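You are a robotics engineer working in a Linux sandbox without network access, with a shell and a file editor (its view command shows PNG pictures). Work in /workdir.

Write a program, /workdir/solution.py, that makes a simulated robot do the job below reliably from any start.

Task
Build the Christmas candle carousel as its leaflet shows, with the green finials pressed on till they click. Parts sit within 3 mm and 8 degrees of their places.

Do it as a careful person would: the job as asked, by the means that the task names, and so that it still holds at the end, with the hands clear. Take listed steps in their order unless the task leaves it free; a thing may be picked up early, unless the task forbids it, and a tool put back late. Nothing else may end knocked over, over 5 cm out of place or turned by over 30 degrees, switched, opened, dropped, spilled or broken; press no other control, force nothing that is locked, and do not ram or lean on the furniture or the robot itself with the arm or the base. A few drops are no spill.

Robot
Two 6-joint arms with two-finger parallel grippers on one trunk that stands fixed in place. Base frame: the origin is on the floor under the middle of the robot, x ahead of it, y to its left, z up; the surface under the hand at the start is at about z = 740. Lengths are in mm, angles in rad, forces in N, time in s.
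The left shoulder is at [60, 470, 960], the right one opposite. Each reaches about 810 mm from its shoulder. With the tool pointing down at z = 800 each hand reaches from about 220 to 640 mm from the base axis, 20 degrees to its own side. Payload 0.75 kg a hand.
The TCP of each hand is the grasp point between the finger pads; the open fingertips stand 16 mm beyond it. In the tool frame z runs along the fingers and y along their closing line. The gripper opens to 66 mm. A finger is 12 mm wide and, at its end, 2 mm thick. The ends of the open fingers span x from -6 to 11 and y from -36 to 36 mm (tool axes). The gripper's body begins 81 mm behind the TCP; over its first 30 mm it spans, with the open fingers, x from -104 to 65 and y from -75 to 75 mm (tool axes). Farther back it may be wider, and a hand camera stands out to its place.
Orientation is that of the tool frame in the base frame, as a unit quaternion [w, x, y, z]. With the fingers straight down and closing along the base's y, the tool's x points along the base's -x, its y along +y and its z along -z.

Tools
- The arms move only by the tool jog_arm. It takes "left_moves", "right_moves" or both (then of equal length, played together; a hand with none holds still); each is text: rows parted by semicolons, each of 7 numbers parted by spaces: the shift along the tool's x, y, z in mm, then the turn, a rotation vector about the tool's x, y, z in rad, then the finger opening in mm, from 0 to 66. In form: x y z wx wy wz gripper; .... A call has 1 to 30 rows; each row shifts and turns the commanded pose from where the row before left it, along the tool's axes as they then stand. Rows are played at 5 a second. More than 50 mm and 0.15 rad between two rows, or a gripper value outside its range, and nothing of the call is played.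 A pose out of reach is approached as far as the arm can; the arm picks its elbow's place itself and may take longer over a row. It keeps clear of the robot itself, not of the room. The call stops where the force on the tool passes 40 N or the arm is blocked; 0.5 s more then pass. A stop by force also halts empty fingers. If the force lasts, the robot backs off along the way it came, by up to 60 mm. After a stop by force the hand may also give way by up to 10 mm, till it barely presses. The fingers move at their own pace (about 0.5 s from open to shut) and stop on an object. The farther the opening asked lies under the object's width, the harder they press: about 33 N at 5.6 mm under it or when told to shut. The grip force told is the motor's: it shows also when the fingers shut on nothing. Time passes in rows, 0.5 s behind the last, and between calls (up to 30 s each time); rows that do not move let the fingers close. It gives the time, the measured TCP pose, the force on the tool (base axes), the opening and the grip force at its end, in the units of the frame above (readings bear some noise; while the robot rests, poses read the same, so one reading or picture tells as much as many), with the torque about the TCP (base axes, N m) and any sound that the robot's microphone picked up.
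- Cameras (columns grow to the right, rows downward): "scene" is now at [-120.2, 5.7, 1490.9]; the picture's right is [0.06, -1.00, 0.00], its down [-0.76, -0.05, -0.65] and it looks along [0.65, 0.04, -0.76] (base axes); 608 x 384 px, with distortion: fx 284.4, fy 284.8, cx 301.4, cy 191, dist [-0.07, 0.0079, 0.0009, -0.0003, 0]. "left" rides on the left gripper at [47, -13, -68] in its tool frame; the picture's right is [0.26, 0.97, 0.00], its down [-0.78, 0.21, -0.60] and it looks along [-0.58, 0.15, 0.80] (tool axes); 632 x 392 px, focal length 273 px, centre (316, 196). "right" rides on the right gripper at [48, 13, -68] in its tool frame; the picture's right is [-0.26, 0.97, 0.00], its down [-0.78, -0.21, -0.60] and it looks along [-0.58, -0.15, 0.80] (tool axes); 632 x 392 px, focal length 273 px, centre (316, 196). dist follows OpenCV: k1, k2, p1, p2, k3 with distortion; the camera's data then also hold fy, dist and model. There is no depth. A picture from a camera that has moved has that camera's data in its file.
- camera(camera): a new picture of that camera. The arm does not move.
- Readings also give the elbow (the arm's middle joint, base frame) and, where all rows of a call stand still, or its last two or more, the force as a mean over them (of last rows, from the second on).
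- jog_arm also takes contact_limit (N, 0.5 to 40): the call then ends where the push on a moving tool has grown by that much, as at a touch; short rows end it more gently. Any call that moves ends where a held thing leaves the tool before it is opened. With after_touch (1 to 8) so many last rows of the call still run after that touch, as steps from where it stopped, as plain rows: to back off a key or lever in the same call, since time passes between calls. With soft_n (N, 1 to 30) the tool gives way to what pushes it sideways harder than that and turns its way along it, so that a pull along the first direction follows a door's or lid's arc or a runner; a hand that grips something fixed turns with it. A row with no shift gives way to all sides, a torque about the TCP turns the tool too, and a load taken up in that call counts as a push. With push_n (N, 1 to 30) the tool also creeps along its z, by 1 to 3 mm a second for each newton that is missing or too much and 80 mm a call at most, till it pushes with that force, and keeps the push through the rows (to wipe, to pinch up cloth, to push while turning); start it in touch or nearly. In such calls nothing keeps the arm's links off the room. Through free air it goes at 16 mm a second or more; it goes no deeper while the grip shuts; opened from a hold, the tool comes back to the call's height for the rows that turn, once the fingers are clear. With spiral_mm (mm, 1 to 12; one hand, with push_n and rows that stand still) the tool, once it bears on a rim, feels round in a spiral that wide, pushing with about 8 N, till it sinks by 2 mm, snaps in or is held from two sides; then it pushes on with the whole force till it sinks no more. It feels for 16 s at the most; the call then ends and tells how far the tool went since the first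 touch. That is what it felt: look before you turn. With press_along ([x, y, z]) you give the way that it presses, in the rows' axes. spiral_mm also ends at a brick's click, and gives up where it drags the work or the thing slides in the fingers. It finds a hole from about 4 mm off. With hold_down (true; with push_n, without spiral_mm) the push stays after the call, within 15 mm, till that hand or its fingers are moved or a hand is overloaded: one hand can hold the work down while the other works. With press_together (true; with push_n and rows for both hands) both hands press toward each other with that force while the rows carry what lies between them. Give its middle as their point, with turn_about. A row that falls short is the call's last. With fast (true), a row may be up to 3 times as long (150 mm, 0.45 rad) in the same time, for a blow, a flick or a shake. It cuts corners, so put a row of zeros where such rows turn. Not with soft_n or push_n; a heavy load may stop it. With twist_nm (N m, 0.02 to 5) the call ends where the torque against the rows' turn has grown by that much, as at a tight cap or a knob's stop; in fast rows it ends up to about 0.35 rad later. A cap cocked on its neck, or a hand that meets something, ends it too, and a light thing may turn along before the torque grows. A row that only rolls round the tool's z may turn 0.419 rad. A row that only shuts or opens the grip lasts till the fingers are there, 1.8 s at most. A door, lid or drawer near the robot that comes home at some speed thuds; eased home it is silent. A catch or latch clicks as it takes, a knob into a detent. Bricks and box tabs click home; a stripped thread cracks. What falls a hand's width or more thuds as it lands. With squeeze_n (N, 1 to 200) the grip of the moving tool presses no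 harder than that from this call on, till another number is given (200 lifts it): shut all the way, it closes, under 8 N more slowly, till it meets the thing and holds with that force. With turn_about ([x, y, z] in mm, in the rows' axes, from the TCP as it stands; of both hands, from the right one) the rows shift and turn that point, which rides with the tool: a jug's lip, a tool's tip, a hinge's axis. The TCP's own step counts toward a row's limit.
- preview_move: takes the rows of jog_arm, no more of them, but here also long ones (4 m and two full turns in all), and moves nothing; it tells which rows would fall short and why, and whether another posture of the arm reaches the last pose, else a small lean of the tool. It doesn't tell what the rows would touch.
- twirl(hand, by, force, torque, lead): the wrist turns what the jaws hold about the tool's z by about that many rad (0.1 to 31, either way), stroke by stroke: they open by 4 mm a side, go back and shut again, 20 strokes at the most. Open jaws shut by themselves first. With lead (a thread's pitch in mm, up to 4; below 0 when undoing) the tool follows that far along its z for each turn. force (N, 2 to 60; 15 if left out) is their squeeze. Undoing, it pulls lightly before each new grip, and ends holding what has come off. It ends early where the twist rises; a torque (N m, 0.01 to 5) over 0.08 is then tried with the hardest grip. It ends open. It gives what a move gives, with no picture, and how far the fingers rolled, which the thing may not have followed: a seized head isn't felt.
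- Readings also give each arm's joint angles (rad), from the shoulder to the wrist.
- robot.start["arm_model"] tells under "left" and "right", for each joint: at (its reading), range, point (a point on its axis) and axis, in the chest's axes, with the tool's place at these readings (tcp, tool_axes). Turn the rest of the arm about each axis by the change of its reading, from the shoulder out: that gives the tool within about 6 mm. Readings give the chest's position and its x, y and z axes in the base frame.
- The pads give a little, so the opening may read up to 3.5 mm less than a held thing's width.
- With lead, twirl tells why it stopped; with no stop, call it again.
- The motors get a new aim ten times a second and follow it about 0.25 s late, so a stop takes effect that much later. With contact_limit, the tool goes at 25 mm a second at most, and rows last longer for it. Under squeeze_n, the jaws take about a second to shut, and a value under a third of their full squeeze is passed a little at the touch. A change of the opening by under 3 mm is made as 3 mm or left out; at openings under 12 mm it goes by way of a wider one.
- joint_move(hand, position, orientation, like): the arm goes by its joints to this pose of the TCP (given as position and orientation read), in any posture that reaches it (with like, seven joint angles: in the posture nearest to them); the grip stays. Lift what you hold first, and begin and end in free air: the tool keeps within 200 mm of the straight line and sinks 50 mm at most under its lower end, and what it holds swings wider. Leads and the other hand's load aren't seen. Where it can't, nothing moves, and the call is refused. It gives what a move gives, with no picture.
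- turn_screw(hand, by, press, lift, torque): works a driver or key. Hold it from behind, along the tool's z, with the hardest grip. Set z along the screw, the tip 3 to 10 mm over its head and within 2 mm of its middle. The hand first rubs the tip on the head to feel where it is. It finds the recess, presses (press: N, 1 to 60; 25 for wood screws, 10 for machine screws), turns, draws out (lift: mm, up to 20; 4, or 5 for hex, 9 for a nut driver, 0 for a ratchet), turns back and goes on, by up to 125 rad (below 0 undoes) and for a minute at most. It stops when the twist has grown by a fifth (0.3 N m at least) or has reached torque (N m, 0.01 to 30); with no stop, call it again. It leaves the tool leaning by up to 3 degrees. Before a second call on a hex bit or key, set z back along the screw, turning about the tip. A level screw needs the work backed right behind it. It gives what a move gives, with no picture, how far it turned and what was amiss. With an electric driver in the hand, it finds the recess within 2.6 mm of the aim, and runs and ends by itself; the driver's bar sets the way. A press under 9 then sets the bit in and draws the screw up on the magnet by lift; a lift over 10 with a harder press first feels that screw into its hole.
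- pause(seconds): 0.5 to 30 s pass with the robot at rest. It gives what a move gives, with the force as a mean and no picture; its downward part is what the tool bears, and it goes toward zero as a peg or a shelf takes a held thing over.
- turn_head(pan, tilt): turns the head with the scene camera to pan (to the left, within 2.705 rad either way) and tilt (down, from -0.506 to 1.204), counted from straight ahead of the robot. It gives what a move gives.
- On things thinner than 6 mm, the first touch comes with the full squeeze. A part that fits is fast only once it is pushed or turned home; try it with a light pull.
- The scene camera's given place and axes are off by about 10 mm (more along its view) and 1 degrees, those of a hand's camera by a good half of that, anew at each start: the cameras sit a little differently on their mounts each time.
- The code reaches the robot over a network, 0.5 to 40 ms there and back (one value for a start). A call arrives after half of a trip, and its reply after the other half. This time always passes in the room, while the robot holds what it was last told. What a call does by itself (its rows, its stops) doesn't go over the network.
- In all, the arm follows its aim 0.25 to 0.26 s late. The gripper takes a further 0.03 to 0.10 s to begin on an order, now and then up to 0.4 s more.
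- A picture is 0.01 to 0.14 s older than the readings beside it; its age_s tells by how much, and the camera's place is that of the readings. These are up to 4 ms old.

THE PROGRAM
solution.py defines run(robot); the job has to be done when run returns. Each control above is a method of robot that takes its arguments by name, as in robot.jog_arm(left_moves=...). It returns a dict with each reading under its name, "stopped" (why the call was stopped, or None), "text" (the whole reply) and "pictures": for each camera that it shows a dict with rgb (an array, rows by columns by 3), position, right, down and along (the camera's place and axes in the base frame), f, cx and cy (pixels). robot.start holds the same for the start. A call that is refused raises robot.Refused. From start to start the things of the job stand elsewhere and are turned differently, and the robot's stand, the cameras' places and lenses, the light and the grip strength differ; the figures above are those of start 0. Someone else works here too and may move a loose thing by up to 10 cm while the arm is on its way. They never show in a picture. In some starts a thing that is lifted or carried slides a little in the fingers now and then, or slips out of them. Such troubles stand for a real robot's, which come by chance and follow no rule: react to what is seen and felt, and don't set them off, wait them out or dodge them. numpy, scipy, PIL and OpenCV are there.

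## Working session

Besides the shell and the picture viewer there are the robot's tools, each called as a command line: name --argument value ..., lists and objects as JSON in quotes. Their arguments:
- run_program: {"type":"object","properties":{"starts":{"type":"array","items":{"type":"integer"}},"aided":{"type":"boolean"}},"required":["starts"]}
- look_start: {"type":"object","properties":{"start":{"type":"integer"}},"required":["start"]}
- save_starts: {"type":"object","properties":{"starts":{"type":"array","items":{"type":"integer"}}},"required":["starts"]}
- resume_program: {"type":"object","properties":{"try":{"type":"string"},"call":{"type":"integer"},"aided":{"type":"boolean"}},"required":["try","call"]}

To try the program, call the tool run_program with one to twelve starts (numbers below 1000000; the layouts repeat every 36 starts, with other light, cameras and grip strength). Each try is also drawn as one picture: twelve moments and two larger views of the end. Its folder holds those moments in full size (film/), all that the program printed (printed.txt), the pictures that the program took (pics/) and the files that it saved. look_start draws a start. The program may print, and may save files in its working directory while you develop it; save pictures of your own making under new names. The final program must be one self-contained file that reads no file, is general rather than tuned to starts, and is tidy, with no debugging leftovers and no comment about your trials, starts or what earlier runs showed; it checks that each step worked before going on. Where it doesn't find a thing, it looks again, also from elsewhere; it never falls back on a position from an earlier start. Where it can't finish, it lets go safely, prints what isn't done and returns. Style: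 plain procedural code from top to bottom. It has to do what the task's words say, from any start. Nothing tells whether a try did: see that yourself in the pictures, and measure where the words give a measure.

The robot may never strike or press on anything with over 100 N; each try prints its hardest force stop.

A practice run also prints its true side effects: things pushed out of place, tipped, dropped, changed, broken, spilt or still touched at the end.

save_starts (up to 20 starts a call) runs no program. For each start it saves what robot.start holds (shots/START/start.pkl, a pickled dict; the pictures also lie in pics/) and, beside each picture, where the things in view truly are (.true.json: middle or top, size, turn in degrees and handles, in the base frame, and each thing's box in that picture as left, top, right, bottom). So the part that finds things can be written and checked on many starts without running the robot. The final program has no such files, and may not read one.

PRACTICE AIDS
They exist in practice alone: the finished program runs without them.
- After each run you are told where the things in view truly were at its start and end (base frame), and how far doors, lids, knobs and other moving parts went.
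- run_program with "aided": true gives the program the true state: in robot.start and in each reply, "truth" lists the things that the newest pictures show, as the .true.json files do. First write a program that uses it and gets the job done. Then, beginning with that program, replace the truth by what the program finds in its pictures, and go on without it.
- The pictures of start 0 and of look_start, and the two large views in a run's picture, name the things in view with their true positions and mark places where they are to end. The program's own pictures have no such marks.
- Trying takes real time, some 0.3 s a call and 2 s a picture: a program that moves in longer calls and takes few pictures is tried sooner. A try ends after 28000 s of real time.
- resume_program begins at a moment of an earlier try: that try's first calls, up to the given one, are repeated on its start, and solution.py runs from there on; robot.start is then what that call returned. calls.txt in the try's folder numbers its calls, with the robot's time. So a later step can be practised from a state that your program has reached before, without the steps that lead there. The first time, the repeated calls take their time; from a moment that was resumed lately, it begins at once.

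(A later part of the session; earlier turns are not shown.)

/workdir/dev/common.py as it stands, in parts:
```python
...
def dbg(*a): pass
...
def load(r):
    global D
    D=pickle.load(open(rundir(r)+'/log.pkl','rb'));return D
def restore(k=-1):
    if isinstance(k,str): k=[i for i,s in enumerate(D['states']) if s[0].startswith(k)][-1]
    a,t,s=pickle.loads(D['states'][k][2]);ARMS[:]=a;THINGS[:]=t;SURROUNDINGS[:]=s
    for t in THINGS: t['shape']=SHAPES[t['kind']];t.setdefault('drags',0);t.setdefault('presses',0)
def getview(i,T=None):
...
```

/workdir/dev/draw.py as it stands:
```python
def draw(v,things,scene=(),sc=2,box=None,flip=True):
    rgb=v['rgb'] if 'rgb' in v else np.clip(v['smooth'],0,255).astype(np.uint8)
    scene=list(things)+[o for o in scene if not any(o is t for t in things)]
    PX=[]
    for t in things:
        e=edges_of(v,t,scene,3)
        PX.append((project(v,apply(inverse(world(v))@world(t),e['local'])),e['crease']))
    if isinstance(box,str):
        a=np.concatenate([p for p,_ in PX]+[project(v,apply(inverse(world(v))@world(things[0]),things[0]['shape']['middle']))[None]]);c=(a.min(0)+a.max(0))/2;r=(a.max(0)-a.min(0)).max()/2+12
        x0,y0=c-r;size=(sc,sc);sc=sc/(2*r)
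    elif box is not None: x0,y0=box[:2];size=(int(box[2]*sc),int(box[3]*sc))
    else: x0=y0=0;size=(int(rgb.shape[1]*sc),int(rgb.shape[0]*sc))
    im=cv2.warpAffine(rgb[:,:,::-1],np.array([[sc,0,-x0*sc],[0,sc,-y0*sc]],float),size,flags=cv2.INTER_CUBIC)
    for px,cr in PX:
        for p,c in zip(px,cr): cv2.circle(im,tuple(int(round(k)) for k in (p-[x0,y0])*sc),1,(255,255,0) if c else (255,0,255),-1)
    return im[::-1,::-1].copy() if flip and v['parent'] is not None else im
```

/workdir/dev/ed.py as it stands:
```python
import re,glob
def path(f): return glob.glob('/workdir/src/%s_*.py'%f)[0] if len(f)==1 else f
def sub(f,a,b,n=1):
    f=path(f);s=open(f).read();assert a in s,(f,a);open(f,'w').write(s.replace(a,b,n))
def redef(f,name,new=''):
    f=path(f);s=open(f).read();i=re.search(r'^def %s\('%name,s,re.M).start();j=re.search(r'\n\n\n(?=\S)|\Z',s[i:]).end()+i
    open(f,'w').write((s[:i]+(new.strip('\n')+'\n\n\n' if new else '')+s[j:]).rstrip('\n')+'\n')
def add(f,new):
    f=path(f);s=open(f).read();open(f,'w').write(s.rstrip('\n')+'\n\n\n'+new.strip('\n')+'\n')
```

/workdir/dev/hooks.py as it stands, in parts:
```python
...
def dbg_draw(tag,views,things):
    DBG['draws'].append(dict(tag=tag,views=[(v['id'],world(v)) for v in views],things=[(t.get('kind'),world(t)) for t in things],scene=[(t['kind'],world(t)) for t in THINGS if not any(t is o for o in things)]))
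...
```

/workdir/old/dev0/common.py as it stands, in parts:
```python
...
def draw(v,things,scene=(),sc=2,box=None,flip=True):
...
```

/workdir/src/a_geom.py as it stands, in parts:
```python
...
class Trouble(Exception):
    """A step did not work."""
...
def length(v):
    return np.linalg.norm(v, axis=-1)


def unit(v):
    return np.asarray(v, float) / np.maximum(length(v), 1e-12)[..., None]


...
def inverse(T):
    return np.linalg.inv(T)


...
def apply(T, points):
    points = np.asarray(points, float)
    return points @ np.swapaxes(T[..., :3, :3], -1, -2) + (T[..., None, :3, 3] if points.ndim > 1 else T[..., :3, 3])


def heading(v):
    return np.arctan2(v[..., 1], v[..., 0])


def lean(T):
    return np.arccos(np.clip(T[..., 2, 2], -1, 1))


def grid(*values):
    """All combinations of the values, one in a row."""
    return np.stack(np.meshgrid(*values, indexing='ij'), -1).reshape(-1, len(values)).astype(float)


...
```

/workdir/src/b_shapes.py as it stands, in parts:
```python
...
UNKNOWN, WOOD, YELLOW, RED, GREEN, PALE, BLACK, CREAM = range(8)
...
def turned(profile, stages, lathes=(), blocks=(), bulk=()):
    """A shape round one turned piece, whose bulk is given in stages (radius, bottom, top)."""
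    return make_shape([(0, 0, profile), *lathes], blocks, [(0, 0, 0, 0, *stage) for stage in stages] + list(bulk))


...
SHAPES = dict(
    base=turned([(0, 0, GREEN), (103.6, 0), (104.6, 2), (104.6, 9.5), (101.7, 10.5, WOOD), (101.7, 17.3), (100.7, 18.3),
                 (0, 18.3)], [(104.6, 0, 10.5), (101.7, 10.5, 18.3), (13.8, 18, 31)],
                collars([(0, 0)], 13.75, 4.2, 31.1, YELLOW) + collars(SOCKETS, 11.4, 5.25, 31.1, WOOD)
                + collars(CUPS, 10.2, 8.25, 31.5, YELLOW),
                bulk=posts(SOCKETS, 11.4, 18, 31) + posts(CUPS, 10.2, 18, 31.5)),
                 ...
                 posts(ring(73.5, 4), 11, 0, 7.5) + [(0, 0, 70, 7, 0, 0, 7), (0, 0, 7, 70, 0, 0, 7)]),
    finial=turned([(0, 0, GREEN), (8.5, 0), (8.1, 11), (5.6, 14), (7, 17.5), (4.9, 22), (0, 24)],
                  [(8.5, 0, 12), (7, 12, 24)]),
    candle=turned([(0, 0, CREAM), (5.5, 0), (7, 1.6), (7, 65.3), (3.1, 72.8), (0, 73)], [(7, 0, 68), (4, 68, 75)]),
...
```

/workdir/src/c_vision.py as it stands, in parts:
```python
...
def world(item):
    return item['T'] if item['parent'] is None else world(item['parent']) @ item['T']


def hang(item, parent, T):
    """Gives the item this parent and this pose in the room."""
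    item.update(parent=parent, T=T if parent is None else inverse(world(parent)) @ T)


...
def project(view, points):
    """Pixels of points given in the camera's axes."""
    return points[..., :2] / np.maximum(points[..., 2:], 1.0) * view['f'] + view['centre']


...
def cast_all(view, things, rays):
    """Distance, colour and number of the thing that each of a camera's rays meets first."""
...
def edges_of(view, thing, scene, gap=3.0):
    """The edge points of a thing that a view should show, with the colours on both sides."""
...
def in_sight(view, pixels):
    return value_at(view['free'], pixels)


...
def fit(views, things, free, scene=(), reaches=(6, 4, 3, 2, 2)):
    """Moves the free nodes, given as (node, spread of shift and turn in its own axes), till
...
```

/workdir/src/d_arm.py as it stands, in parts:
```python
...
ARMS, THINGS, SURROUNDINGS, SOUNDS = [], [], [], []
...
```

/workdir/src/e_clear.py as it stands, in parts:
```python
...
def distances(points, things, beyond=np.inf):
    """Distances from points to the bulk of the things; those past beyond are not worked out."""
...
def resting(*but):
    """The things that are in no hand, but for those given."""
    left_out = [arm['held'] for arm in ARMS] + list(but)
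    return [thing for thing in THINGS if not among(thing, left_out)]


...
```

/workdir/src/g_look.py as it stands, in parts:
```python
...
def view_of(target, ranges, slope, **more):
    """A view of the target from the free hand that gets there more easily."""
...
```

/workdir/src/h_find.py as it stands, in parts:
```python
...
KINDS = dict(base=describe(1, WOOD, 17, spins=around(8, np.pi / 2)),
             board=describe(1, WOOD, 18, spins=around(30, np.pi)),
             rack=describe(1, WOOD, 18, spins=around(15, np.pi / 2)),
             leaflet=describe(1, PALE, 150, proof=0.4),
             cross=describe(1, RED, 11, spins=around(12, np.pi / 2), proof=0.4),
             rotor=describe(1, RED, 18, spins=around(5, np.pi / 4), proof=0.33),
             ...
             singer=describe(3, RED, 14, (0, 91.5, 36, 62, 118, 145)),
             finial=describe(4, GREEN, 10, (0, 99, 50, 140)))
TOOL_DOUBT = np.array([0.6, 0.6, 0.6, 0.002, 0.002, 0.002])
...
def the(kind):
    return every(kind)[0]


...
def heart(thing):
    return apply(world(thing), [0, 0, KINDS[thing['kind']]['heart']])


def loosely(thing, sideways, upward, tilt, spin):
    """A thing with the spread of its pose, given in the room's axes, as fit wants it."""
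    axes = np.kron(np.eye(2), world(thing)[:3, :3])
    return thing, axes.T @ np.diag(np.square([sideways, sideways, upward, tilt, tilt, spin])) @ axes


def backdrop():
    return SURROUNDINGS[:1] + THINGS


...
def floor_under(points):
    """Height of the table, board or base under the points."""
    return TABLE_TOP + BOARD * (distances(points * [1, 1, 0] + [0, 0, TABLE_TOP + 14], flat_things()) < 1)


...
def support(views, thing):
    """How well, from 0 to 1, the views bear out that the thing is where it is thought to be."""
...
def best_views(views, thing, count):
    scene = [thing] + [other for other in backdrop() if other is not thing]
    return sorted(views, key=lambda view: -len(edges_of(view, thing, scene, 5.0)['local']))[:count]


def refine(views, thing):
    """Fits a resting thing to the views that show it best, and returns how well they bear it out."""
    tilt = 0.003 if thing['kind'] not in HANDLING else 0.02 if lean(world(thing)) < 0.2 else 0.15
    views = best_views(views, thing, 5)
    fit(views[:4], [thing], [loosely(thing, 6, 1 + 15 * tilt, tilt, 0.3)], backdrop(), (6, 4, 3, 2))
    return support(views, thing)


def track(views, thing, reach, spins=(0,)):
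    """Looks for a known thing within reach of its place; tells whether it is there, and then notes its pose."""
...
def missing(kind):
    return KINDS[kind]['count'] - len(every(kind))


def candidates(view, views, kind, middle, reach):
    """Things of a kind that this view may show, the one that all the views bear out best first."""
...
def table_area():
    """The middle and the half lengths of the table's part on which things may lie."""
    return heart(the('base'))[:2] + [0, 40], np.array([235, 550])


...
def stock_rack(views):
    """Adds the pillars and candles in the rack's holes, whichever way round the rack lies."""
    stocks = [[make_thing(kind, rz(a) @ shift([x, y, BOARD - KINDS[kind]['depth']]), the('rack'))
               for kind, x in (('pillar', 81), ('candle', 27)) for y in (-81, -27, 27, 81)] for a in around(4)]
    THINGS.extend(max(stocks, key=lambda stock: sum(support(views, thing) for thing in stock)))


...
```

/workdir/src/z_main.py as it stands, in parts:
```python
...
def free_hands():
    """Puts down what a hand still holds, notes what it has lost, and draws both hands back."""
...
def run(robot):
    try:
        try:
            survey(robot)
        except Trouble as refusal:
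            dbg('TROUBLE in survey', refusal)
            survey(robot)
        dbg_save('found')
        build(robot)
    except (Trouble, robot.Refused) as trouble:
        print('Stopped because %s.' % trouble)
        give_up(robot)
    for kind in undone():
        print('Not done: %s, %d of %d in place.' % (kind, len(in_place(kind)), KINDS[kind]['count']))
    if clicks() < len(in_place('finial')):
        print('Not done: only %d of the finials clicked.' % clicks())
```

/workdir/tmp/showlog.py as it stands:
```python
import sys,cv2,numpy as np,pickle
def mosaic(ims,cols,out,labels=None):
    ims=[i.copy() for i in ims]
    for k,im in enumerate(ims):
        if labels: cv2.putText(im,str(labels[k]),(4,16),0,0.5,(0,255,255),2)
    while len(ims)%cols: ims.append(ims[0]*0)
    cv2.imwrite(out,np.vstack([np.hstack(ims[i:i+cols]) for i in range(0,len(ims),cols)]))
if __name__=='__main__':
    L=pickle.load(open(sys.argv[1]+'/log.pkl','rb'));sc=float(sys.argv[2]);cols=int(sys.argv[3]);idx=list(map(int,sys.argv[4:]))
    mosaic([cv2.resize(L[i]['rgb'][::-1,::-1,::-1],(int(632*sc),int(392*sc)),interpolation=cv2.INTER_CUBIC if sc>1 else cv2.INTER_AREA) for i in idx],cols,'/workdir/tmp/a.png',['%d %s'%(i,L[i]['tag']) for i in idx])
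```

View /workdir/tmp/a.png

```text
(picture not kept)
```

```bash
cd /workdir && sed -n 64,330p src/h_find.py
```

```text
    return thing, axes.T @ np.diag(np.square([sideways, sideways, upward, tilt, tilt, spin])) @ axes


def backdrop():
    return SURROUNDINGS[:1] + THINGS


def skin_of(view, thing, edges, scene):
    """Points on a thing that the view should show, with their colours."""
    T = inverse(world(view)) @ world(thing)
    pixels = project(view, apply(T, edges['local']))
    rays = sight(view, grid(*np.linspace(pixels.min(0), pixels.max(0), 16)[1:-1].T))
    depth, colour, owner = cast_all(view, scene, rays)
    return apply(inverse(T), rays[owner == 0] * depth[owner == 0, None]), colour[owner == 0]


def likeness(view, thing, scene, shifts):
    """For the thing shifted by each of these: how well its edges and how well its colours agree with the view."""
    scene = [thing] + [other for other in scene if other is not thing]
    edges = edges_of(view, thing, scene, 5.0)
    if len(edges['local']) < 6:
        return np.zeros((2, len(shifts)))
    skin, colours = skin_of(view, thing, edges, scene)
    to_camera = inverse(world(view))
    moved = (shifts @ to_camera[:3, :3].T).astype(np.float32)
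    on_edge, on_skin = (project(view, apply(to_camera @ world(thing), points).astype(np.float32)[:, None] + moved)
                        for points in (edges['local'], skin))
    seen = in_sight(view, on_skin)
    agree = (seen & (value_at(view['colours'], on_skin) >> colours[:, None])).sum(0)
    return np.array([edge_scores(view, edges, on_edge), agree / (0.7 * seen.sum(0) + 0.3 * len(skin) + 1)])


def covered_by(view, things, margin):
    """Which pixels of the view these things cover."""
    height, width = view['free'].shape
    rows, columns = np.arange(1, height, 3), np.arange(1, width, 3)
    owner = cast_all(view, things, sight(view, grid(rows, columns)[:, ::-1]))[2].reshape(len(rows), len(columns))
    covered = cv2.resize((owner >= 0).astype(np.float32), (width, height))
    return cv2.dilate(covered, np.ones((2 * margin + 1,) * 2)) > 0.5


def on_level(view, pixels, height):
    """Where the rays of these pixels meet a level plane."""
    camera = world(view)
    rays = sight(view, pixels) @ camera[:3, :3].T
    return camera[:3, 3] + rays * (height - camera[2, 3]) / np.minimum(rays[:, 2:], -1e-3)


def flat_things():
    return every('base') + every('rack') + every('board')


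def floor_under(points):
    """Height of the table, board or base under the points."""
    return TABLE_TOP + BOARD * (distances(points * [1, 1, 0] + [0, 0, TABLE_TOP + 14], flat_things()) < 1)


def sunk(thing):
    """How deep a thing seems to stick in the floor under it."""
    return (standing_on(thing['kind'], world(thing), floor_under(heart(thing))) - world(thing))[2, 3]


def guesses(view, kind, middle, reach):
    """The poses, with their scores, in which the view is most like showing one more thing of this kind."""
    about, poses = KINDS[kind], stances(kind)
    hearts = apply(poses, [0, 0, about['heart']])
    view = dict(view, free=view['free'] & ~covered_by(view, resting(*flat_things()), 1))
    mask = (view['colours'] >> about['colour']) & view['free']
    mask = cv2.morphologyEx(cv2.morphologyEx(mask, cv2.MORPH_OPEN, np.ones((3, 3))), cv2.MORPH_CLOSE, np.ones((13, 13)))
    pixels = np.argwhere(mask[::2, ::2])[:, ::-1] * 2
    tile = pixels // 60 @ [1, 100]
    found = []
    for floor in (TABLE_TOP, TABLE_TOP + BOARD):
        places = on_level(view, pixels, floor + np.median(hearts[:, 2]))
        inside = (np.abs(places[:, :2] - middle) < reach).all(1)
        for number in np.unique(tile[inside & (floor_under(places) == floor)]):
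            for stance, to_heart in zip(poses, hearts):
                feet = on_level(view, pixels[inside & (tile == number)], floor + to_heart[2]) - to_heart
                thing = make_thing(kind, shift(feet.mean(0)) @ stance)
                edges, colours = likeness(view, thing, SURROUNDINGS[:1] + flat_things(), feet - feet.mean(0))
                score = edges * colours ** 2
                found.append((score.max(), shift(feet[score.argmax()]) @ stance))
    return sorted(found, key=lambda guess: -guess[0])[:60]


def seek(view, thing, sideways, upward=0, spins=(0,)):
    """The pose near a thing's own at which the view is most like showing it."""
    T = world(thing)
    step = max(2 * length(T[:3, 3] - world(view)[:3, 3]) / view['f'], sideways / 14)
    across = np.arange(-sideways, sideways + step / 2, step)
    shifts = grid(across, across, np.linspace(-upward, upward, 2 * int(upward / step / 2) + 1))
    best, best_score = T, 0
    for spin in spins:
        trial = node(shift(T[:3, 3]) @ rz(spin) @ shift(-T[:3, 3]) @ T, thing['shape'])
        edges, colours = likeness(view, trial, [other for other in backdrop() if other is not thing], shifts)
        score = edges * colours ** 2 * (1 - 0.1 * (length(shifts) / sideways) ** 2)
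        if score.max() > best_score:
            best, best_score = shift(shifts[score.argmax()]) @ trial['T'], score.max()
    return best


def support(views, thing):
    """How well, from 0 to 1, the views bear out that the thing is where it is thought to be."""
    scene = [thing] + [other for other in backdrop() if other is not thing]
    total, weights = 0.0, 0.2
    for view in views:
        edges = edges_of(view, thing, scene)
        if len(edges['local']):
            pixels = project(view, apply(inverse(world(view)) @ world(thing), edges['local']))
            offset, distinct = find_edges(view, edges, pixels, 3)
            hits = np.average(np.minimum(1.5 * distinct, 1) * np.clip(2 - np.abs(offset), 0, 1),
                              weights=np.where(edges['crease'], 0.2, 1))
            weight = min(len(pixels) / 60, 2)
            total += weight * hits * min(1.15 * likeness(view, thing, scene, np.zeros((1, 3)))[1, 0], 1)
            weights += weight
    return total / weights


def best_views(views, thing, count):
    scene = [thing] + [other for other in backdrop() if other is not thing]
    return sorted(views, key=lambda view: -len(edges_of(view, thing, scene, 5.0)['local']))[:count]


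def refine(views, thing):
    """Fits a resting thing to the views that show it best, and returns how well they bear it out."""
    tilt = 0.003 if thing['kind'] not in HANDLING else 0.02 if lean(world(thing)) < 0.2 else 0.15
    views = best_views(views, thing, 5)
    fit(views[:4], [thing], [loosely(thing, 6, 1 + 15 * tilt, tilt, 0.3)], backdrop(), (6, 4, 3, 2))
    return support(views, thing)


def track(views, thing, reach, spins=(0,)):
    """Looks for a known thing within reach of its place; tells whether it is there, and then notes its pose."""
    start = thing['T']
    trials = [(min(KINDS[thing['kind']]['proof'] - 0.05, 0.42), start)]
    for view in best_views(views, thing, 2):
        hang(thing, thing['parent'], seek(view, thing, reach, 0, spins))
        trials.append((refine(views, thing), thing['T']))
        thing['T'] = start
    thing['T'] = max(trials, key=lambda trial: trial[0])[1]
    dbg('track', thing['kind'], [round(t[0], 2) for t in trials[1:]], heart(thing), 'by', thing['T'][:3, 3] - start[:3, 3])
    return thing['T'] is not start


def missing(kind):
    return KINDS[kind]['count'] - len(every(kind))


def candidates(view, views, kind, middle, reach):
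    """Things of a kind that this view may show, the one that all the views bear out best first."""
    found = []
    for score, T in guesses(view, kind, middle, reach):
        thing = make_thing(kind, T)
        if score > 0.17 and len(found) < 20 and sum(length(heart(thing) - heart(other)) < 20 for _, other in found) < 7:
            refine([view], thing)
            score = refine(views, thing)
            odd = (sunk(thing) > KINDS[kind]['depth'] + 6 and lean(thing['T']) < 0.2
                   or distances(heart(thing), SURROUNDINGS[1:]) == 0)
            found.append((score - 0.25 * odd, thing))
    return sorted(found, key=lambda entry: -entry[0])


def table_area():
    """The middle and the half lengths of the table's part on which things may lie."""
    return heart(the('base'))[:2] + [0, 40], np.array([235, 550])


def spot(view, views, kind):
    """Adds the missing things of a kind that this view shows."""
    taken = []
    for score, thing in candidates(view, views, kind, *table_area()):
        ray = unit(apply(inverse(world(view)), [heart(thing)]))
        if missing(kind) and distances(heart(thing), resting()) > 2 and cast_all(view, taken, ray)[2] < 0:
            dbg(score > 0.3 and ('spot', kind, heart(thing).round(), np.degrees(lean(thing['T'])).round(), score))
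            if score > KINDS[kind]['proof']:
                taken.append(thing)
                THINGS.append(thing)


def stock_rack(views):
    """Adds the pillars and candles in the rack's holes, whichever way round the rack lies."""
    stocks = [[make_thing(kind, rz(a) @ shift([x, y, BOARD - KINDS[kind]['depth']]), the('rack'))
               for kind, x in (('pillar', 81), ('candle', 27)) for y in (-81, -27, 27, 81)] for a in around(4)]
    THINGS.extend(max(stocks, key=lambda stock: sum(support(views, thing) for thing in stock)))


def hunt(kinds, middle, views):
    """Looks the table over, first round the middle, till no thing of these kinds is missing."""
    cells = grid(*(np.arange(place - half + 20, place + half - 10, 20) for place, half in zip(*table_area())), [0])
    cells[:, 2] = floor_under(cells) + 10
    unseen = 0.01 + np.exp(-(length(cells[:, :2] - middle[:2]) / 150) ** 2)
    nearness = np.exp(-(length(cells[:, None] - cells) / 50) ** 2)
    for number in range(len(views) + 16):
        if not any(map(missing, kinds)):
            return
        if number >= len(views):
            best = np.argmax(nearness @ unseen * np.sqrt(unseen))
            sights = cells[np.argsort(-nearness[best] * unseen)[:3]]
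            unseen *= 1 - 0.4 * nearness[best]
            try:
                views.append(view_of(cells[best], (200, 240, 290, 340), (1.3, 0.9)[number % 2], sights=sights))
            except Trouble:
                continue
        view = views[min(number, len(views) - 1)]
        for kind in filter(missing, kinds):
            spot(view, views, kind)
        points = apply(inverse(world(view)), cells)
        shown = in_sight(view, project(view, points)) & (cast_all(view, THINGS, unit(points))[0] > length(points))
        unseen *= 1 - shown * np.minimum(0.8, (200 / length(points)) ** 2)
    raise Trouble('not to be found: ' + ', '.join(filter(missing, kinds)))


def find_cloth(views):
    """Adds to the surroundings the space that looks yellow from all sides."""
    cells = grid(range(260, 760, 16), range(-560, 860, 16), TABLE_TOP + np.arange(10, 110, 10))
    seen, yellow = np.zeros((2, len(cells)))
    for view in views:
        mask = cv2.morphologyEx((view['colours'] >> YELLOW) & 1, cv2.MORPH_CLOSE, np.ones((15, 15)))
        pixels = project(view, apply(inverse(world(view)), cells))
        seen += in_sight(view, pixels)
        yellow += in_sight(view, pixels) & value_at(cv2.morphologyEx(mask, cv2.MORPH_OPEN, np.ones((11, 11))), pixels)
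    solid = (yellow >= np.maximum(0.8 * seen, 3)) & (floor_under(cells) == TABLE_TOP)
    filled = cells[np.minimum.accumulate(solid.reshape(-1, 10), 1).ravel()]
    columns = {(x, y): (x, y, 0, 0, 11, TABLE_TOP, z + 5) for x, y, z in filled}
    dbg('cloth', len(columns), len(columns) and (filled.min(0), filled.max(0)))
    if columns:
        SURROUNDINGS.append(node(np.eye(4), make_shape(bulk=list(columns.values()))))


def forget(part):
    THINGS[:] = [thing for thing in THINGS if thing is not part]


def examine(part):
    """Looks closely at a part from two sides, and hunts for it if it is not there."""
    kind, middle, views, azimuth = part['kind'], heart(part), [], None
    for slope in (1.2, 0.7):
        with suppress(Trouble):
            views.append(view_of(middle, (150, 190, 240, 300), slope, azimuth=azimuth, ignored=[part]))
            azimuth = heading(middle - world(views[0])[:3, 3]) + np.array([-1.4, 1.4])
    score = refine(views, part) if track(views, part, 15) else 0
    forget(part)
    for view in views if score < 0.75 or kind == 'finial' else []:
        for better, other in candidates(view, views, kind, middle[:2], 35)[:1]:
            if better > max(score, KINDS[kind]['proof'] - 0.05):
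                score = better
                hang(part, None, other['T'])
    dbg('examine', kind, heart(part), np.degrees(lean(world(part))), score, 'moved', heart(part) - middle)
    dbg_draw('examine', views, [part])
    if score > 0:
        part['sure'] = True
        THINGS.append(part)
    hunt([kind], middle, views)
```

```bash
cd /workdir && sed -n 60,150p src/i_calibrate.py; sed -n 1,10p src/h_find.py; sed -n 55,150p src/c_vision.py
```

```text
    spread = np.r_[own_spread, own_spread, 30, 30, 0.1]

    def misses(x):
        values = x * spread
        base['T'] = start @ shift([values[36], values[37], 0]) @ rz(values[38])
        found = [x]
        for arm, (offsets, flange, footing) in zip(ARMS, values[:36].reshape(2, 3, 6)):
            arm.update(offsets=offsets, flange=twist(flange),
                       footing=shift(arm['shoulder']) @ twist(footing) @ shift(-arm['shoulder']))
            if arm['fixes']:
                q, seen, weight = map(np.array, zip(*arm['fixes']))
                found.append((weight @ between(base['T'] @ seen, tool_at(arm, q))[..., None]).ravel())
        return np.concatenate(found)

    return np.abs(misses(least_squares(misses, np.zeros(39), loss='soft_l1', f_scale=2.5, max_nfev=25).x)).max()


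def calibrate(arm):
    """Looks at the base in postures that differ as much as may be."""
    middle = heart(the('base'))
    poses, q, _ = outlooks(arm, middle, (190, 250, 320, 390), (-0.5, 0, 0.5))
    q = q[(strain(arm, q, steering=False) < 1) & (np.abs(q[:, 3]) < 1.7) & (np.abs(q[:, 5]) < 2.3)]
    q = q[room(arm, q, 66, obstacles(), None, 14) > 11]
    taken, mounted = [], False
    goal = viewpoint(arm, middle, (250, 300, 350), 0.9, heading(middle - arm['shoulder']))
    while len(arm['fixes']) < 12 and len(taken) < 17:
        taken.append(goal)
        if route(arm, goal):
            travel(arm, goal)
            grip(arm, 66)
            mounted = mounted or find_mount(arm)
            if mounted:
                take_fix(arm, look(arm))
                solve_fixes()
        novelty = length((q[:, None] - taken) * [2, 2, 1.5, 1, 1, 0.7]).min(1)
        goal = q[np.argmin(np.abs(novelty - 1.2 * (len(arm['fixes']) + 0.3)))]
    misfit = solve_fixes()
    dbg('offsets', arm['name'], len(taken), misfit, arm['offsets'] * 1e3, the('base')['T'][:3, 3])
    if len(arm['fixes']) < 9 or misfit > 6:
        raise Trouble('the %s arm could not be calibrated' % arm['name'])


def survey(robot):
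    """Calibrates the arms and finds all things."""
    ARMS[:] = [make_arm(robot, 'left', 1), make_arm(robot, 'right', -1)]
    hear(robot.pause(seconds=0.5))
    head = find_layout(robot)
    base, rack, board = the('base'), the('rack'), the('board')
    middle = shift(base['T'][:3, 3])
    back_wall = node(middle @ shift([150, 0, 0]) @ ry(0.4) @ shift([100, 0, 0]), slab(100, 900, 0, 400))
    unseen = [node(middle @ shift([0, 450, 0]), slab(320, 340, 0, 140)),
              node(middle @ shift([0, -450, 0]), slab(320, 330, 0, 180))]
    beside_table = [node(shift(board['T'][:3, 3] + [300, -425, 0]), slab(300, 200, 0, 600)),
                    node(middle @ shift([0, 860, 0]), slab(500, 200, 0, 280))]
    SURROUNDINGS[-1:] = beside_table + [back_wall] + unseen
    for arm in ARMS:
        calibrate(arm)
        park(arm)
    for item in (head, rack, board):
        item['T'] = shift(base['T'][:3, 3]) @ inverse(middle) @ item['T']
    right = [look_at(ARMS[1], heart(board) + [x, y, 0], (250, 290, 330), slope, azimuth)
             for x, y, slope, azimuth in ((0, 0, 0.85, 0), (-30, 0, 1.4, 0.5), (40, 0, 0.9, 1.3))]
    park(ARMS[1])
    left = [look_at(ARMS[0], heart(rack) + [x, y, 0], (240, 280, 320), slope, azimuth)
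            for x, y, slope, azimuth in ((0, 0, 0.8, 0), (-80, 0, 1.4, 0), (70, -70, 1.4, 0), (110, 0, 0.9, -1.4),
                                         (60, 170, 1.5, 0), (90, 190, 0.4, 0), (90, 230, 0.9, 1.2))]
    dbg_save('surveyed')
    if not (track(left, rack, 45, (-0.04, 0, 0.04)) and track(right, board, 45, (-0.04, 0, 0.04))):
        raise Trouble('the boards are not to be seen from the hands')
    fit([head], flat_things(), [(head, [20, 20, 20, 0.03, 0.03, 0.03])], backdrop(), (8, 6, 4, 3, 2))
    THINGS.append(make_thing('leaflet', shift(base['T'][:3, 3] + [185, -40, 0]) @ ry(0.56)))
    del SURROUNDINGS[-2:]
    if track([head], the('leaflet'), 140, np.arange(-0.16, 0.17, 0.04)):
        SURROUNDINGS.pop()
    stock_rack(left)
    fit(left, [rack] + every('pillar') + every('candle'), [loosely(rack, 3, 0.5, 0.002, 0.03)], backdrop(), (4, 3, 2))
    for part in every('pillar') + every('candle'):
        part['sure'] = refine(left, part) > 0.5
        dbg('stock', part['kind'], part['T'][:3, 3], support(best_views(left, part, 5), part))
    find_cloth(left + [head])
    hunt(('platform', 'cross', 'rotor'), heart(board), right)
    hunt(('singer', 'finial'), heart(rack), left)
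# ---------------------------------------------------------------- finding things

def describe(count, colour, heart, tilts=(0,), spins=(0,), depth=0, proof=0.45):
    """A kind of thing: how many there are, its main colour and the height of that colour's middle, the tilts (degrees)
    in which it may rest, the turns about its axis that look different, how deep it may stand in a hole, and how well
    pictures must bear it out."""
    return dict(count=count, colour=colour, heart=heart, tilts=np.radians(tilts), spins=np.array(spins), depth=depth,
                proof=proof)


def lookup(image, pixels, outside=0):
    """Values of an image at a 2-d array of pixels."""
    return cv2.remap(image, pixels.astype(np.float32), None, cv2.INTER_LINEAR,
                     borderMode=cv2.BORDER_CONSTANT, borderValue=(outside,) * 4)


def cast(shape, eye, rays):
    """Distance and colour of what rays from the eye meet first, all in the shape's axes."""
    depth = np.full(len(rays), np.inf)
    colour = np.full(len(rays), UNKNOWN)
    if len(shape['cones']):
        x, y, r0, z0, r1, z1, paint = shape['cones'].T
        middle = np.c_[x, y, (z0 + z1) / 2] - eye
        reach = np.maximum(r0, r1) ** 2 + (z1 - z0) ** 2 / 4
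        i, j = np.nonzero((middle ** 2).sum(1) - (rays @ middle.T) ** 2 < reach)
        d, slope = rays[i], ((r1 - r0) / (z1 - z0))[j]
        ex, ey, er = eye[0] - x[j], eye[1] - y[j], r0[j] + slope * (eye[2] - z0[j])
        a = d[:, 0] ** 2 + d[:, 1] ** 2 - (slope * d[:, 2]) ** 2 + 1e-14
        b = ex * d[:, 0] + ey * d[:, 1] - er * slope * d[:, 2]
        square = b * b - a * (ex * ex + ey * ey - er * er)
        t = (np.sqrt(np.abs(square)) * [[-1], [1]] - b) / a
        share = (eye[2] + t * d[:, 2] - z0[j]) / (z1 - z0)[j]
        t = np.where((square > 0) & (share >= 0) & (share <= 1) & (t > 0), t, np.inf).min(0)
        order = np.argsort(-t)[np.isinf(t).sum():]
        depth[i[order]], colour[i[order]] = t[order], paint[j[order]]
    for planes, paint in shape['blocks']:
        rate = rays @ planes[:, :3].T + 1e-12
        t = -(planes[:, :3] @ eye + planes[:, 3]) / rate
        enter, leave = np.where(rate < 0, t, -np.inf).max(1), np.where(rate > 0, t, np.inf).min(1)
        hit = (enter < leave) & (enter > 0) & (enter < depth)
        depth[hit], colour[hit] = enter[hit], paint
    return depth, colour


def cast_all(view, things, rays):
    """Distance, colour and number of the thing that each of a camera's rays meets first."""
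    depth = np.full(len(rays), np.inf)
    colour, owner = np.full(len(rays), UNKNOWN), np.full(len(rays), -1)
    camera = world(view)
    for number, thing in enumerate(things):
        T = inverse(world(thing)) @ camera
        local = rays @ T[:3, :3].T
        middle = thing['shape']['middle'] - T[:3, 3]
        near = np.nonzero(middle @ middle - (local @ middle) ** 2 < thing['shape']['reach'] ** 2)[0]
        if len(near):
            t, paint = cast(thing['shape'], T[:3, 3], local[near])
            first = t < depth[near]
            depth[near[first]], colour[near[first]], owner[near[first]] = t[first], paint[first], number
    return depth, colour, owner


def spread(counts):
    """For runs of the given lengths: each member's run, and its place from 0 to 1 in that run."""
    run = np.repeat(np.arange(len(counts)), counts)
    return run, (np.arange(len(run)) - (np.cumsum(counts) - counts)[run] + 0.5) / counts[run]


def outline(shape, eye, spacing):
    """Points and tangents on all lines of a shape that may show as edges from the eye."""
    lines = shape['lines']
    if len(shape['cones']):
        x, y, r0, z0, r1, z1 = shape['cones'].T[:6]
        cosine = (r0 + (r1 - r0) / (z1 - z0) * (eye[2] - z0)) / (np.hypot(eye[0] - x, eye[1] - y) + 1e-9)
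        grazed = (np.abs(cosine) < 1) & (z1 > z0 + 0.1)
        for sign in (-1, 1):
            a = np.arctan2(eye[1] - y, eye[0] - x) + sign * np.arccos(np.clip(cosine, -1, 1))
            c, s = np.cos(a), np.sin(a)
            lines = np.r_[lines, np.c_[x + r0 * c, y + r0 * s, z0, x + r1 * c, y + r1 * s, z1][grazed]]
    span = lines[:, 3:] - lines[:, :3]
    run, share = spread(np.round(np.linalg.norm(span, axis=1) / spacing).astype(int))
    points, tangents = lines[run, :3] + span[run] * share[:, None], unit(span[run])
    run, share = spread(np.round(2 * np.pi * shape['rims'][:, 2] / spacing).astype(int))
    x, y, r, z, out0, up0, out1, up1, sharp = shape['rims'][run].T
    c, s = np.cos(2 * np.pi * share), np.sin(2 * np.pi * share)
    out, up = (eye[0] - x) * c + (eye[1] - y) * s - r, eye[2] - z
    front0, front1 = out0 * out + up0 * up > 0, out1 * out + up1 * up > 0
    shows = np.where(sharp > 0, front0 | front1, front0 != front1)
    return (np.r_[points, np.c_[x + r * c, y + r * s, z][shows]],
            np.r_[tangents, np.c_[-s, c, 0 * c][shows]])


def edges_of(view, thing, scene, gap=3.0):
    """The edge points of a thing that a view should show, with the colours on both sides."""
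    T = inverse(world(view)) @ world(thing)
    eye = inverse(T)[:3, 3]
    distance = max(np.linalg.norm(thing['shape']['middle'] - eye), 70)
    local, tangents = outline(thing['shape'], eye, gap * distance / view['f'])
    points = apply(T, local)
    pixels = project(view, points)
    keep = (points[:, 2] > 25) & in_sight(view, pixels)
    local, points, pixels = local[keep], points[keep], pixels[keep]
    normals = unit(project(view, points + tangents[keep] @ T[:3, :3].T * 0.05) - pixels)[:, ::-1] * [1, -1]
    depth, colour, owner = cast_all(view, scene, sight(view, np.r_[pixels - normals, pixels + normals]))
    distance = np.linalg.norm(points, axis=1)
    behind, colour = depth.reshape(2, -1) - distance, colour.reshape(2, -1)
    own = owner.reshape(2, -1) == [other is thing for other in scene].index(True)
```

```bash
cd /workdir && sed -n 1,28p src/i_calibrate.py; cd dev; export OMP_NUM_THREADS=1; cat > t_x.py <<'EOF'
from common import *
D=load('27_130');restore('surveyed')
views=[getview(i) for i in (46,49)]
allv=[getview(i) for i in range(30,53)]
track(allv[:7],the('rack'),45,(-0.04,0,0.04));fit(allv[:7],[the('rack')],[loosely(the('rack'),3,.5,.002,.03)],backdrop(),(4,3,2));stock_rack(allv[:7])
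ims=[]
for hole in (0,1):
    if hole: SHAPES['finial']=turned([(0,9,BLACK),(4,9),(4,0,GREEN),(8.5,0),(8.1,11),(5.6,14),(7,17.5),(4.9,22),(0,24)],[(8.5,0,12),(7,12,24)])
    c=candidates(views[0],views,'finial',np.array([293,223]),35)
    print([(round(s,2),heart(t).round(),round(np.degrees(lean(t['T'])))) for s,t in c[:4]])
    t=c[0][1];print([(v['id'],round(support([v],t),2),len(edges_of(v,t,[t]+backdrop(),5.)['local'])) for v in best_views(allv,t,6)])
    for v in views+[getview(47)]:
        m=project(v,apply(inverse(world(v)),heart(t)));ims.append(draw(v,[t],[],4,(m[0]-35,m[1]-35,70.001,70.001)))
ims=[cv2.resize(m,(280,280)) for m in ims]
mosaic(ims,3,'/workdir/tmp/a.png',['']*6)
EOF
python3 t_x.py
```

```text
# ---------------------------------------------------------------- calibrating the arms

def find_layout(robot):
    """Finds the base and the boards with the head's camera."""
    SURROUNDINGS[:] = [node(shift([560, 0, TABLE_TOP]), slab(400, 900, -40, 0, PALE)),
                       node(shift([0, 0, TABLE_TOP]), slab(175, 560, 0, 160))]
    SURROUNDINGS.extend(node(shift(arm['shoulder']), slab(60, 60, -80, 45)) for arm in ARMS)
    SURROUNDINGS.append(node(shift([560, 0, TABLE_TOP]), slab(130, 600, 0, 180)))
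    for arm in ARMS:
        park(arm)
    for pan, tilt in ((0, 0.85), (0.2, 0.75), (-0.2, 0.95)):
        hear(robot.turn_head(pan=pan, tilt=tilt))
        view = look_from_head(robot)
        THINGS.clear()
        for kind in ('board', 'base', 'rack'):
            unused = dict(view, free=view['free'] & ~covered_by(view, THINGS, 0))
            for score, T in guesses(unused, kind, (470, 60), (280, 640))[:1]:
                if score > 0.2:
                    THINGS.append(make_thing(kind, T))
                    fit([view], THINGS[-1:], [loosely(THINGS[-1], 10, 0.1, 0.001, 0.1)], backdrop(), (3, 3, 2))
        if len(THINGS) == 3:
            return view
    raise Trouble('the base and the boards are not to be seen')


def find_mount(arm):
    """Finds where the camera sits on the hand from how it sees the fingers; tells whether they were clear."""
    view = look(arm, masked=False)
[(np.float64(0.44), array([294., 223., 754.]), 159), (np.float64(0.36), array([293., 224., 753.]), 167), (np.float64(0.34), array([295., 224., 753.]), 160), (np.float64(0.16), array([293., 224., 754.]), 153)]
[(34, np.float64(0.0), 22), (49, np.float64(0.59), 20), (46, np.float64(0.59), 18), (47, np.float64(0.17), 18), (31, np.float64(0.36), 7), (30, 0.0, 0)]
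[(np.float64(0.46), array([295., 224., 754.]), 162), (np.float64(0.46), array([294., 223., 754.]), 160), (np.float64(0.32), array([294., 228., 753.]), 155), (np.float64(0.17), array([294., 224., 753.]), 150)]
[(49, np.float64(0.63), 31), (34, np.float64(0.04), 30), (47, np.float64(0.26), 26), (46, np.float64(0.64), 25), (31, np.float64(0.49), 10), (30, 0.0, 0)]
```

View /workdir/tmp/a.png

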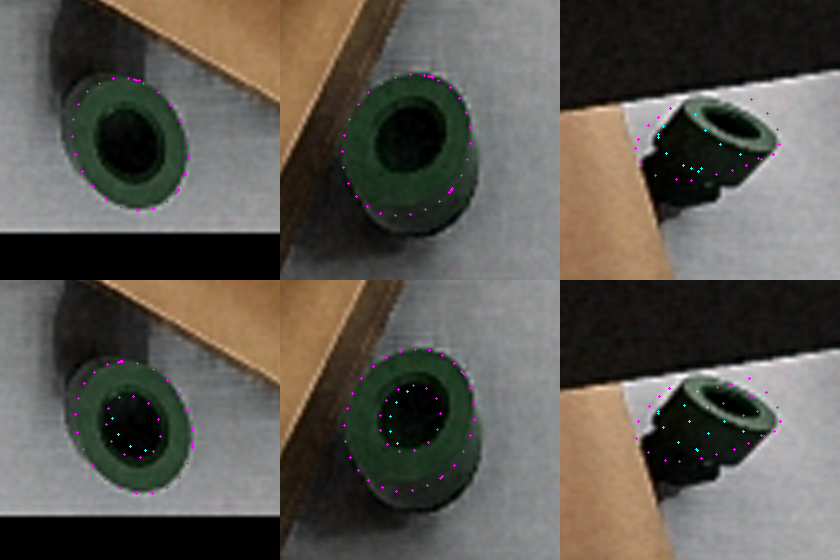

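```bash
cd /workdir/dev && export OMP_NUM_THREADS=1 && python3 - <<'EOF'
from ed import *
sub('b',"""turned([(0, 0, GREEN), (8.5, 0), (8.1, 11), (5.6, 14), (7, 17.5), (4.9, 22), (0, 24)],
                  [(8.5""","""turned([(0, 9, BLACK), (4.4, 9), (4.4, 0, GREEN), (8.5, 0), (8.1, 11), (5.6, 14), (7, 17.5), (4.9, 22),
                   (0, 24)], [(8.5""")
sub('h',"(0, 99, 50, 140)","(0, 99, 50, 130, 155)")
redef('h','spot','''
def spot(view, views, kind):
    """Adds the missing things of a kind that this view shows; returns the best of the doubtful ones, if any."""
    taken, doubtful = [], []
    for score, thing in candidates(view, views, kind, *table_area()):
        ray = unit(apply(inverse(world(view)), [heart(thing)]))
        if missing(kind) and distances(heart(thing), resting()) > 2 and cast_all(view, taken, ray)[2] < 0:
            dbg(score > 0.3 and ('spot', kind, heart(thing).round(), np.degrees(lean(thing['T'])).round(), score))
            if score > KINDS[kind]['proof']:
                taken.append(thing)
                THINGS.append(thing)
            elif score > 0.28:
                doubtful.append(thing)
    return doubtful[:1]
''')
redef('h','forget')
redef('h','examine')
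redef('h','hunt','''
def look_closely(part):
    """Looks at a part from two sides, and keeps it among the things only if it is there. Returns the views."""
    kind, middle, views, azimuth = part['kind'], heart(part), [], None
    for slope in (1.2, 0.7):
        with suppress(Trouble):
            views.append(view_of(middle, (150, 190, 240, 300), slope, azimuth=azimuth, ignored=[part]))
            azimuth = heading(middle - world(views[0])[:3, 3]) + np.array([-1.4, 1.4])
    score = refine(views, part) if track(views, part, 15) else 0
    THINGS[:] = [thing for thing in THINGS if thing is not part]
    for view in views if score < 0.75 or kind == 'finial' else []:
        for better, other in candidates(view, views, kind, middle[:2], 35)[:1]:
            if better > max(score, KINDS[kind]['proof'] - 0.05):
                score = better
                hang(part, None, other['T'])
    dbg('examine', kind, heart(part), np.degrees(lean(world(part))), score, 'moved', heart(part) - middle)
    dbg_draw('examine', views, [part])
    if score > 0:
        part['sure'] = True
        THINGS.append(part)
    return views


def hunt(kinds, middle, views):
    """Looks the table over, first round the middle, till no thing of these kinds is missing."""
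    cells = grid(*(np.arange(place - half + 20, place + half - 10, 20) for place, half in zip(*table_area())), [0])
    cells[:, 2] = floor_under(cells) + 10
    unseen = 0.01 + np.exp(-(length(cells[:, :2] - middle[:2]) / 150) ** 2)
    nearness = np.exp(-(length(cells[:, None] - cells) / 50) ** 2)
    used, doubtful, tried = 0, [], []
    for number in range(20):
        for view in views[used:]:
            for kind in filter(missing, kinds):
                doubtful += spot(view, views, kind)
            points = apply(inverse(world(view)), cells)
            shown = in_sight(view, project(view, points)) & (cast_all(view, THINGS, unit(points))[0] > length(points))
            unseen *= 1 - shown * np.minimum(0.8, (200 / length(points)) ** 2)
        if not any(map(missing, kinds)):
            return
        used = len(views)
        doubtful = [part for part in doubtful if missing(part['kind']) and distances(heart(part), resting() + tried) > 5]
        if doubtful and number % 2 == 0:
            tried.append(doubtful.pop())
            views += look_closely(tried[-1])
        else:
            best = np.argmax(nearness @ unseen * np.sqrt(unseen))
            sights = cells[np.argsort(-nearness[best] * unseen)[:3]]
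            unseen *= 1 - 0.4 * nearness[best]
            with suppress(Trouble):
                views.append(view_of(cells[best], (200, 240, 290, 340), (1.3, 0.9)[number % 2], sights=sights))
    raise Trouble('not to be found: ' + ', '.join(filter(missing, kinds)))


def examine(part):
    """Makes sure of where a part is."""
    hunt([part['kind']], heart(part), look_closely(part))
''')
sub('i',"""    hunt(('platform', 'cross', 'rotor'), heart(board), right)
    hunt(('singer', 'finial'), heart(rack), left)
""","""    hunt(('platform', 'cross', 'rotor'), heart(board), right)
    with suppress(Trouble):
        hunt(('singer', 'finial'), heart(rack), left)
""")
sub('z',"""            dbg('TROUBLE in survey', refusal)
""","""            dbg('TROUBLE in survey', refusal)
            free_hands()
""")
EOF
cat > t_x.py <<'EOF'
from common import *
D=load('27_130');restore('surveyed')
allv=[getview(i) for i in range(30,53)]
track(allv[:7],the('rack'),45,(-0.04,0,0.04));fit(allv[:7],[the('rack')],[loosely(the('rack'),3,.5,.002,.03)],backdrop(),(4,3,2));stock_rack(allv[:7])
for v in allv:
  if v['id'] in (31,34,46,47,49):
    c=candidates(v,allv,'finial',np.array([293,223]),35)
    print(v['id'],[(round(float(s),2),heart(t).round(),round(np.degrees(lean(t['T']))),round(np.degrees(heading(t['T'][:3,2])))) for s,t in c[:3]])
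EOF
python3 t_x.py; X='settle\|approach\|down\|press\|inspect\|measure\|track' ../lg 27_127 'SAVE s7' | grep -v "hold\|gripped\|RESULT\|HEARD" | grep -n "finial\|drag\|clear" | cut -c1-150 | head -50
```

```text
31 [(0.37, array([293., 225., 752.]), 178, 134), (0.36, array([293., 225., 752.]), 179, -121), (0.36, array([293., 225., 752.]), 178, -117)]
34 []
46 [(0.37, array([293., 225., 752.]), 178, -96), (0.37, array([293., 225., 752.]), 178, -118), (0.36, array([293., 226., 752.]), 179, -157)]
47 [(0.24, array([295., 228., 755.]), 157, 57), (0.12, array([293., 225., 751.]), 136, -111), (0.03, array([297., 224., 749.]), 100, -48)]
49 [(0.29, array([295., 225., 753.]), 169, -36), (0.26, array([294., 223., 753.]), 164, -66), (0.26, array([294., 223., 753.]), 164, -67)]
2:[c452 v124] examine finial [433.5 99.9 766.35] 96.82 0.42 moved [-0.62 0.33 1.37]
3:[c462 v126] examine finial [599.81 190.42 750.09] 3.48 0.80 moved [-4.08 0.41 -0.31]
4:[c468 v128] examine finial [303.91 353.79 746.91] 97.56 0.84 moved [-0.95 -0.62 -1.45]
5:[c477 v130] examine finial [552.37 310.36 747.35] 93.99 0.82 moved [0.18 0.68 0.61]
13:[c604 v176] plan finial total [3.39 inf 5.25 inf] direct [3.39 inf 5.25 inf] pick [1.24 inf 1.61 inf] seat [1.01 0.42]
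14:[c610 v177] TROUBLE the finial is not where it was
16:[c628 v181] examine finial [433.24 98.93 766.81] 96.57 0 moved [0. 0. 0.]
17:[c631 v182] spot finial [393. 194. 767.] 91.00 0.75
18:[c637 v184] examine finial [392.4 193.36 765.53] 95.92 0.83 moved [-0.16 -0.16 -1.59]
19:[c637 v184] plan finial total [inf 5.24 inf 4.89] direct [inf 5.24 inf 4.89] pick [inf 1.61 inf 1.26] seat [1.01 0.42]
21:[c677 v194] plan finial total [inf 4.56 inf] direct [inf 4.56 inf] pick [inf 1.61 inf] seat [0.62 0.22]
25:[c727 v204] plan finial total [inf inf] direct [inf inf] pick [inf inf] seat [0.44 0.61]
26:[c727 v204] drag finial [550.37 310.29 747.21] [28.28 28.28 0.] 38
27:[c738 v206] drag miss [-2.61 -1.9 0.61 0.01 -0. -0.] 23.70
28:[c739 v206] drag miss [1.07 1.32 0.09 -0. 0. -0.] 23.70
29:[c740 v206] drag miss [0.6 0.98 0.78 -0. -0. -0.] 23.70
31:[c750 v208] examine finial [577.63 341.05 747.58] 95.58 0.86 moved [-3.16 2.53 0.46]
32:[c750 v208] plan finial total [inf 9.46] direct [inf inf] pick [inf 3.57] seat [0.44 0.61]
34:[c789 v218] examine finial [413.3 152.21 765.61] 98.25 0.90 moved [-0.73 -0.11 1.23]
35:[c789 v218] plan finial total [inf 2.73] direct [inf 2.73] pick [inf 1.32] seat [0.44 0.54]
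38:[c833 v228] plan finial total [inf] direct [inf] pick [inf] seat [0.27 0.29]
39:[c833 v228] clearing []
40:[c833 v228] TROUBLE there is no way to set a finial
42:[c851 v232] examine finial [600.4 190.2 749.14] 0.31 0.68 moved [0.59 -0.22 -0.94]
43:[c851 v232] plan finial total [inf] direct [inf] pick [inf] seat [0.28 0.29]
44:[c851 v232] clearing []
45:[c851 v232] TROUBLE there is no way to set a finial
47:[c870 v236] examine finial [600.18 190.37 749.38] 0.36 0.70 moved [-0.22 0.17 0.23]
48:[c870 v236] plan finial total [inf] direct [inf] pick [inf] seat [0.28 0.29]
49:[c870 v236] clearing []
50:[c870 v236] TROUBLE there is no way to set a finial
52:[c889 v240] examine finial [600.18 190.05 749.21] 0.45 0.73 moved [-0. -0.32 -0.17]
53:[c889 v240] plan finial total [inf] direct [inf] pick [inf] seat [0.28 0.29]
54:[c889 v240] clearing []
55:[c889 v240] TROUBLE there is no way to set a finial
57:[c907 v244] examine finial [600.33 189.8 749.37] 0.92 0.65 moved [0.16 -0.24 0.17]
58:[c907 v244] plan finial total [6.38] direct [6.38] pick [5.17] seat [0.29 0.29]
```

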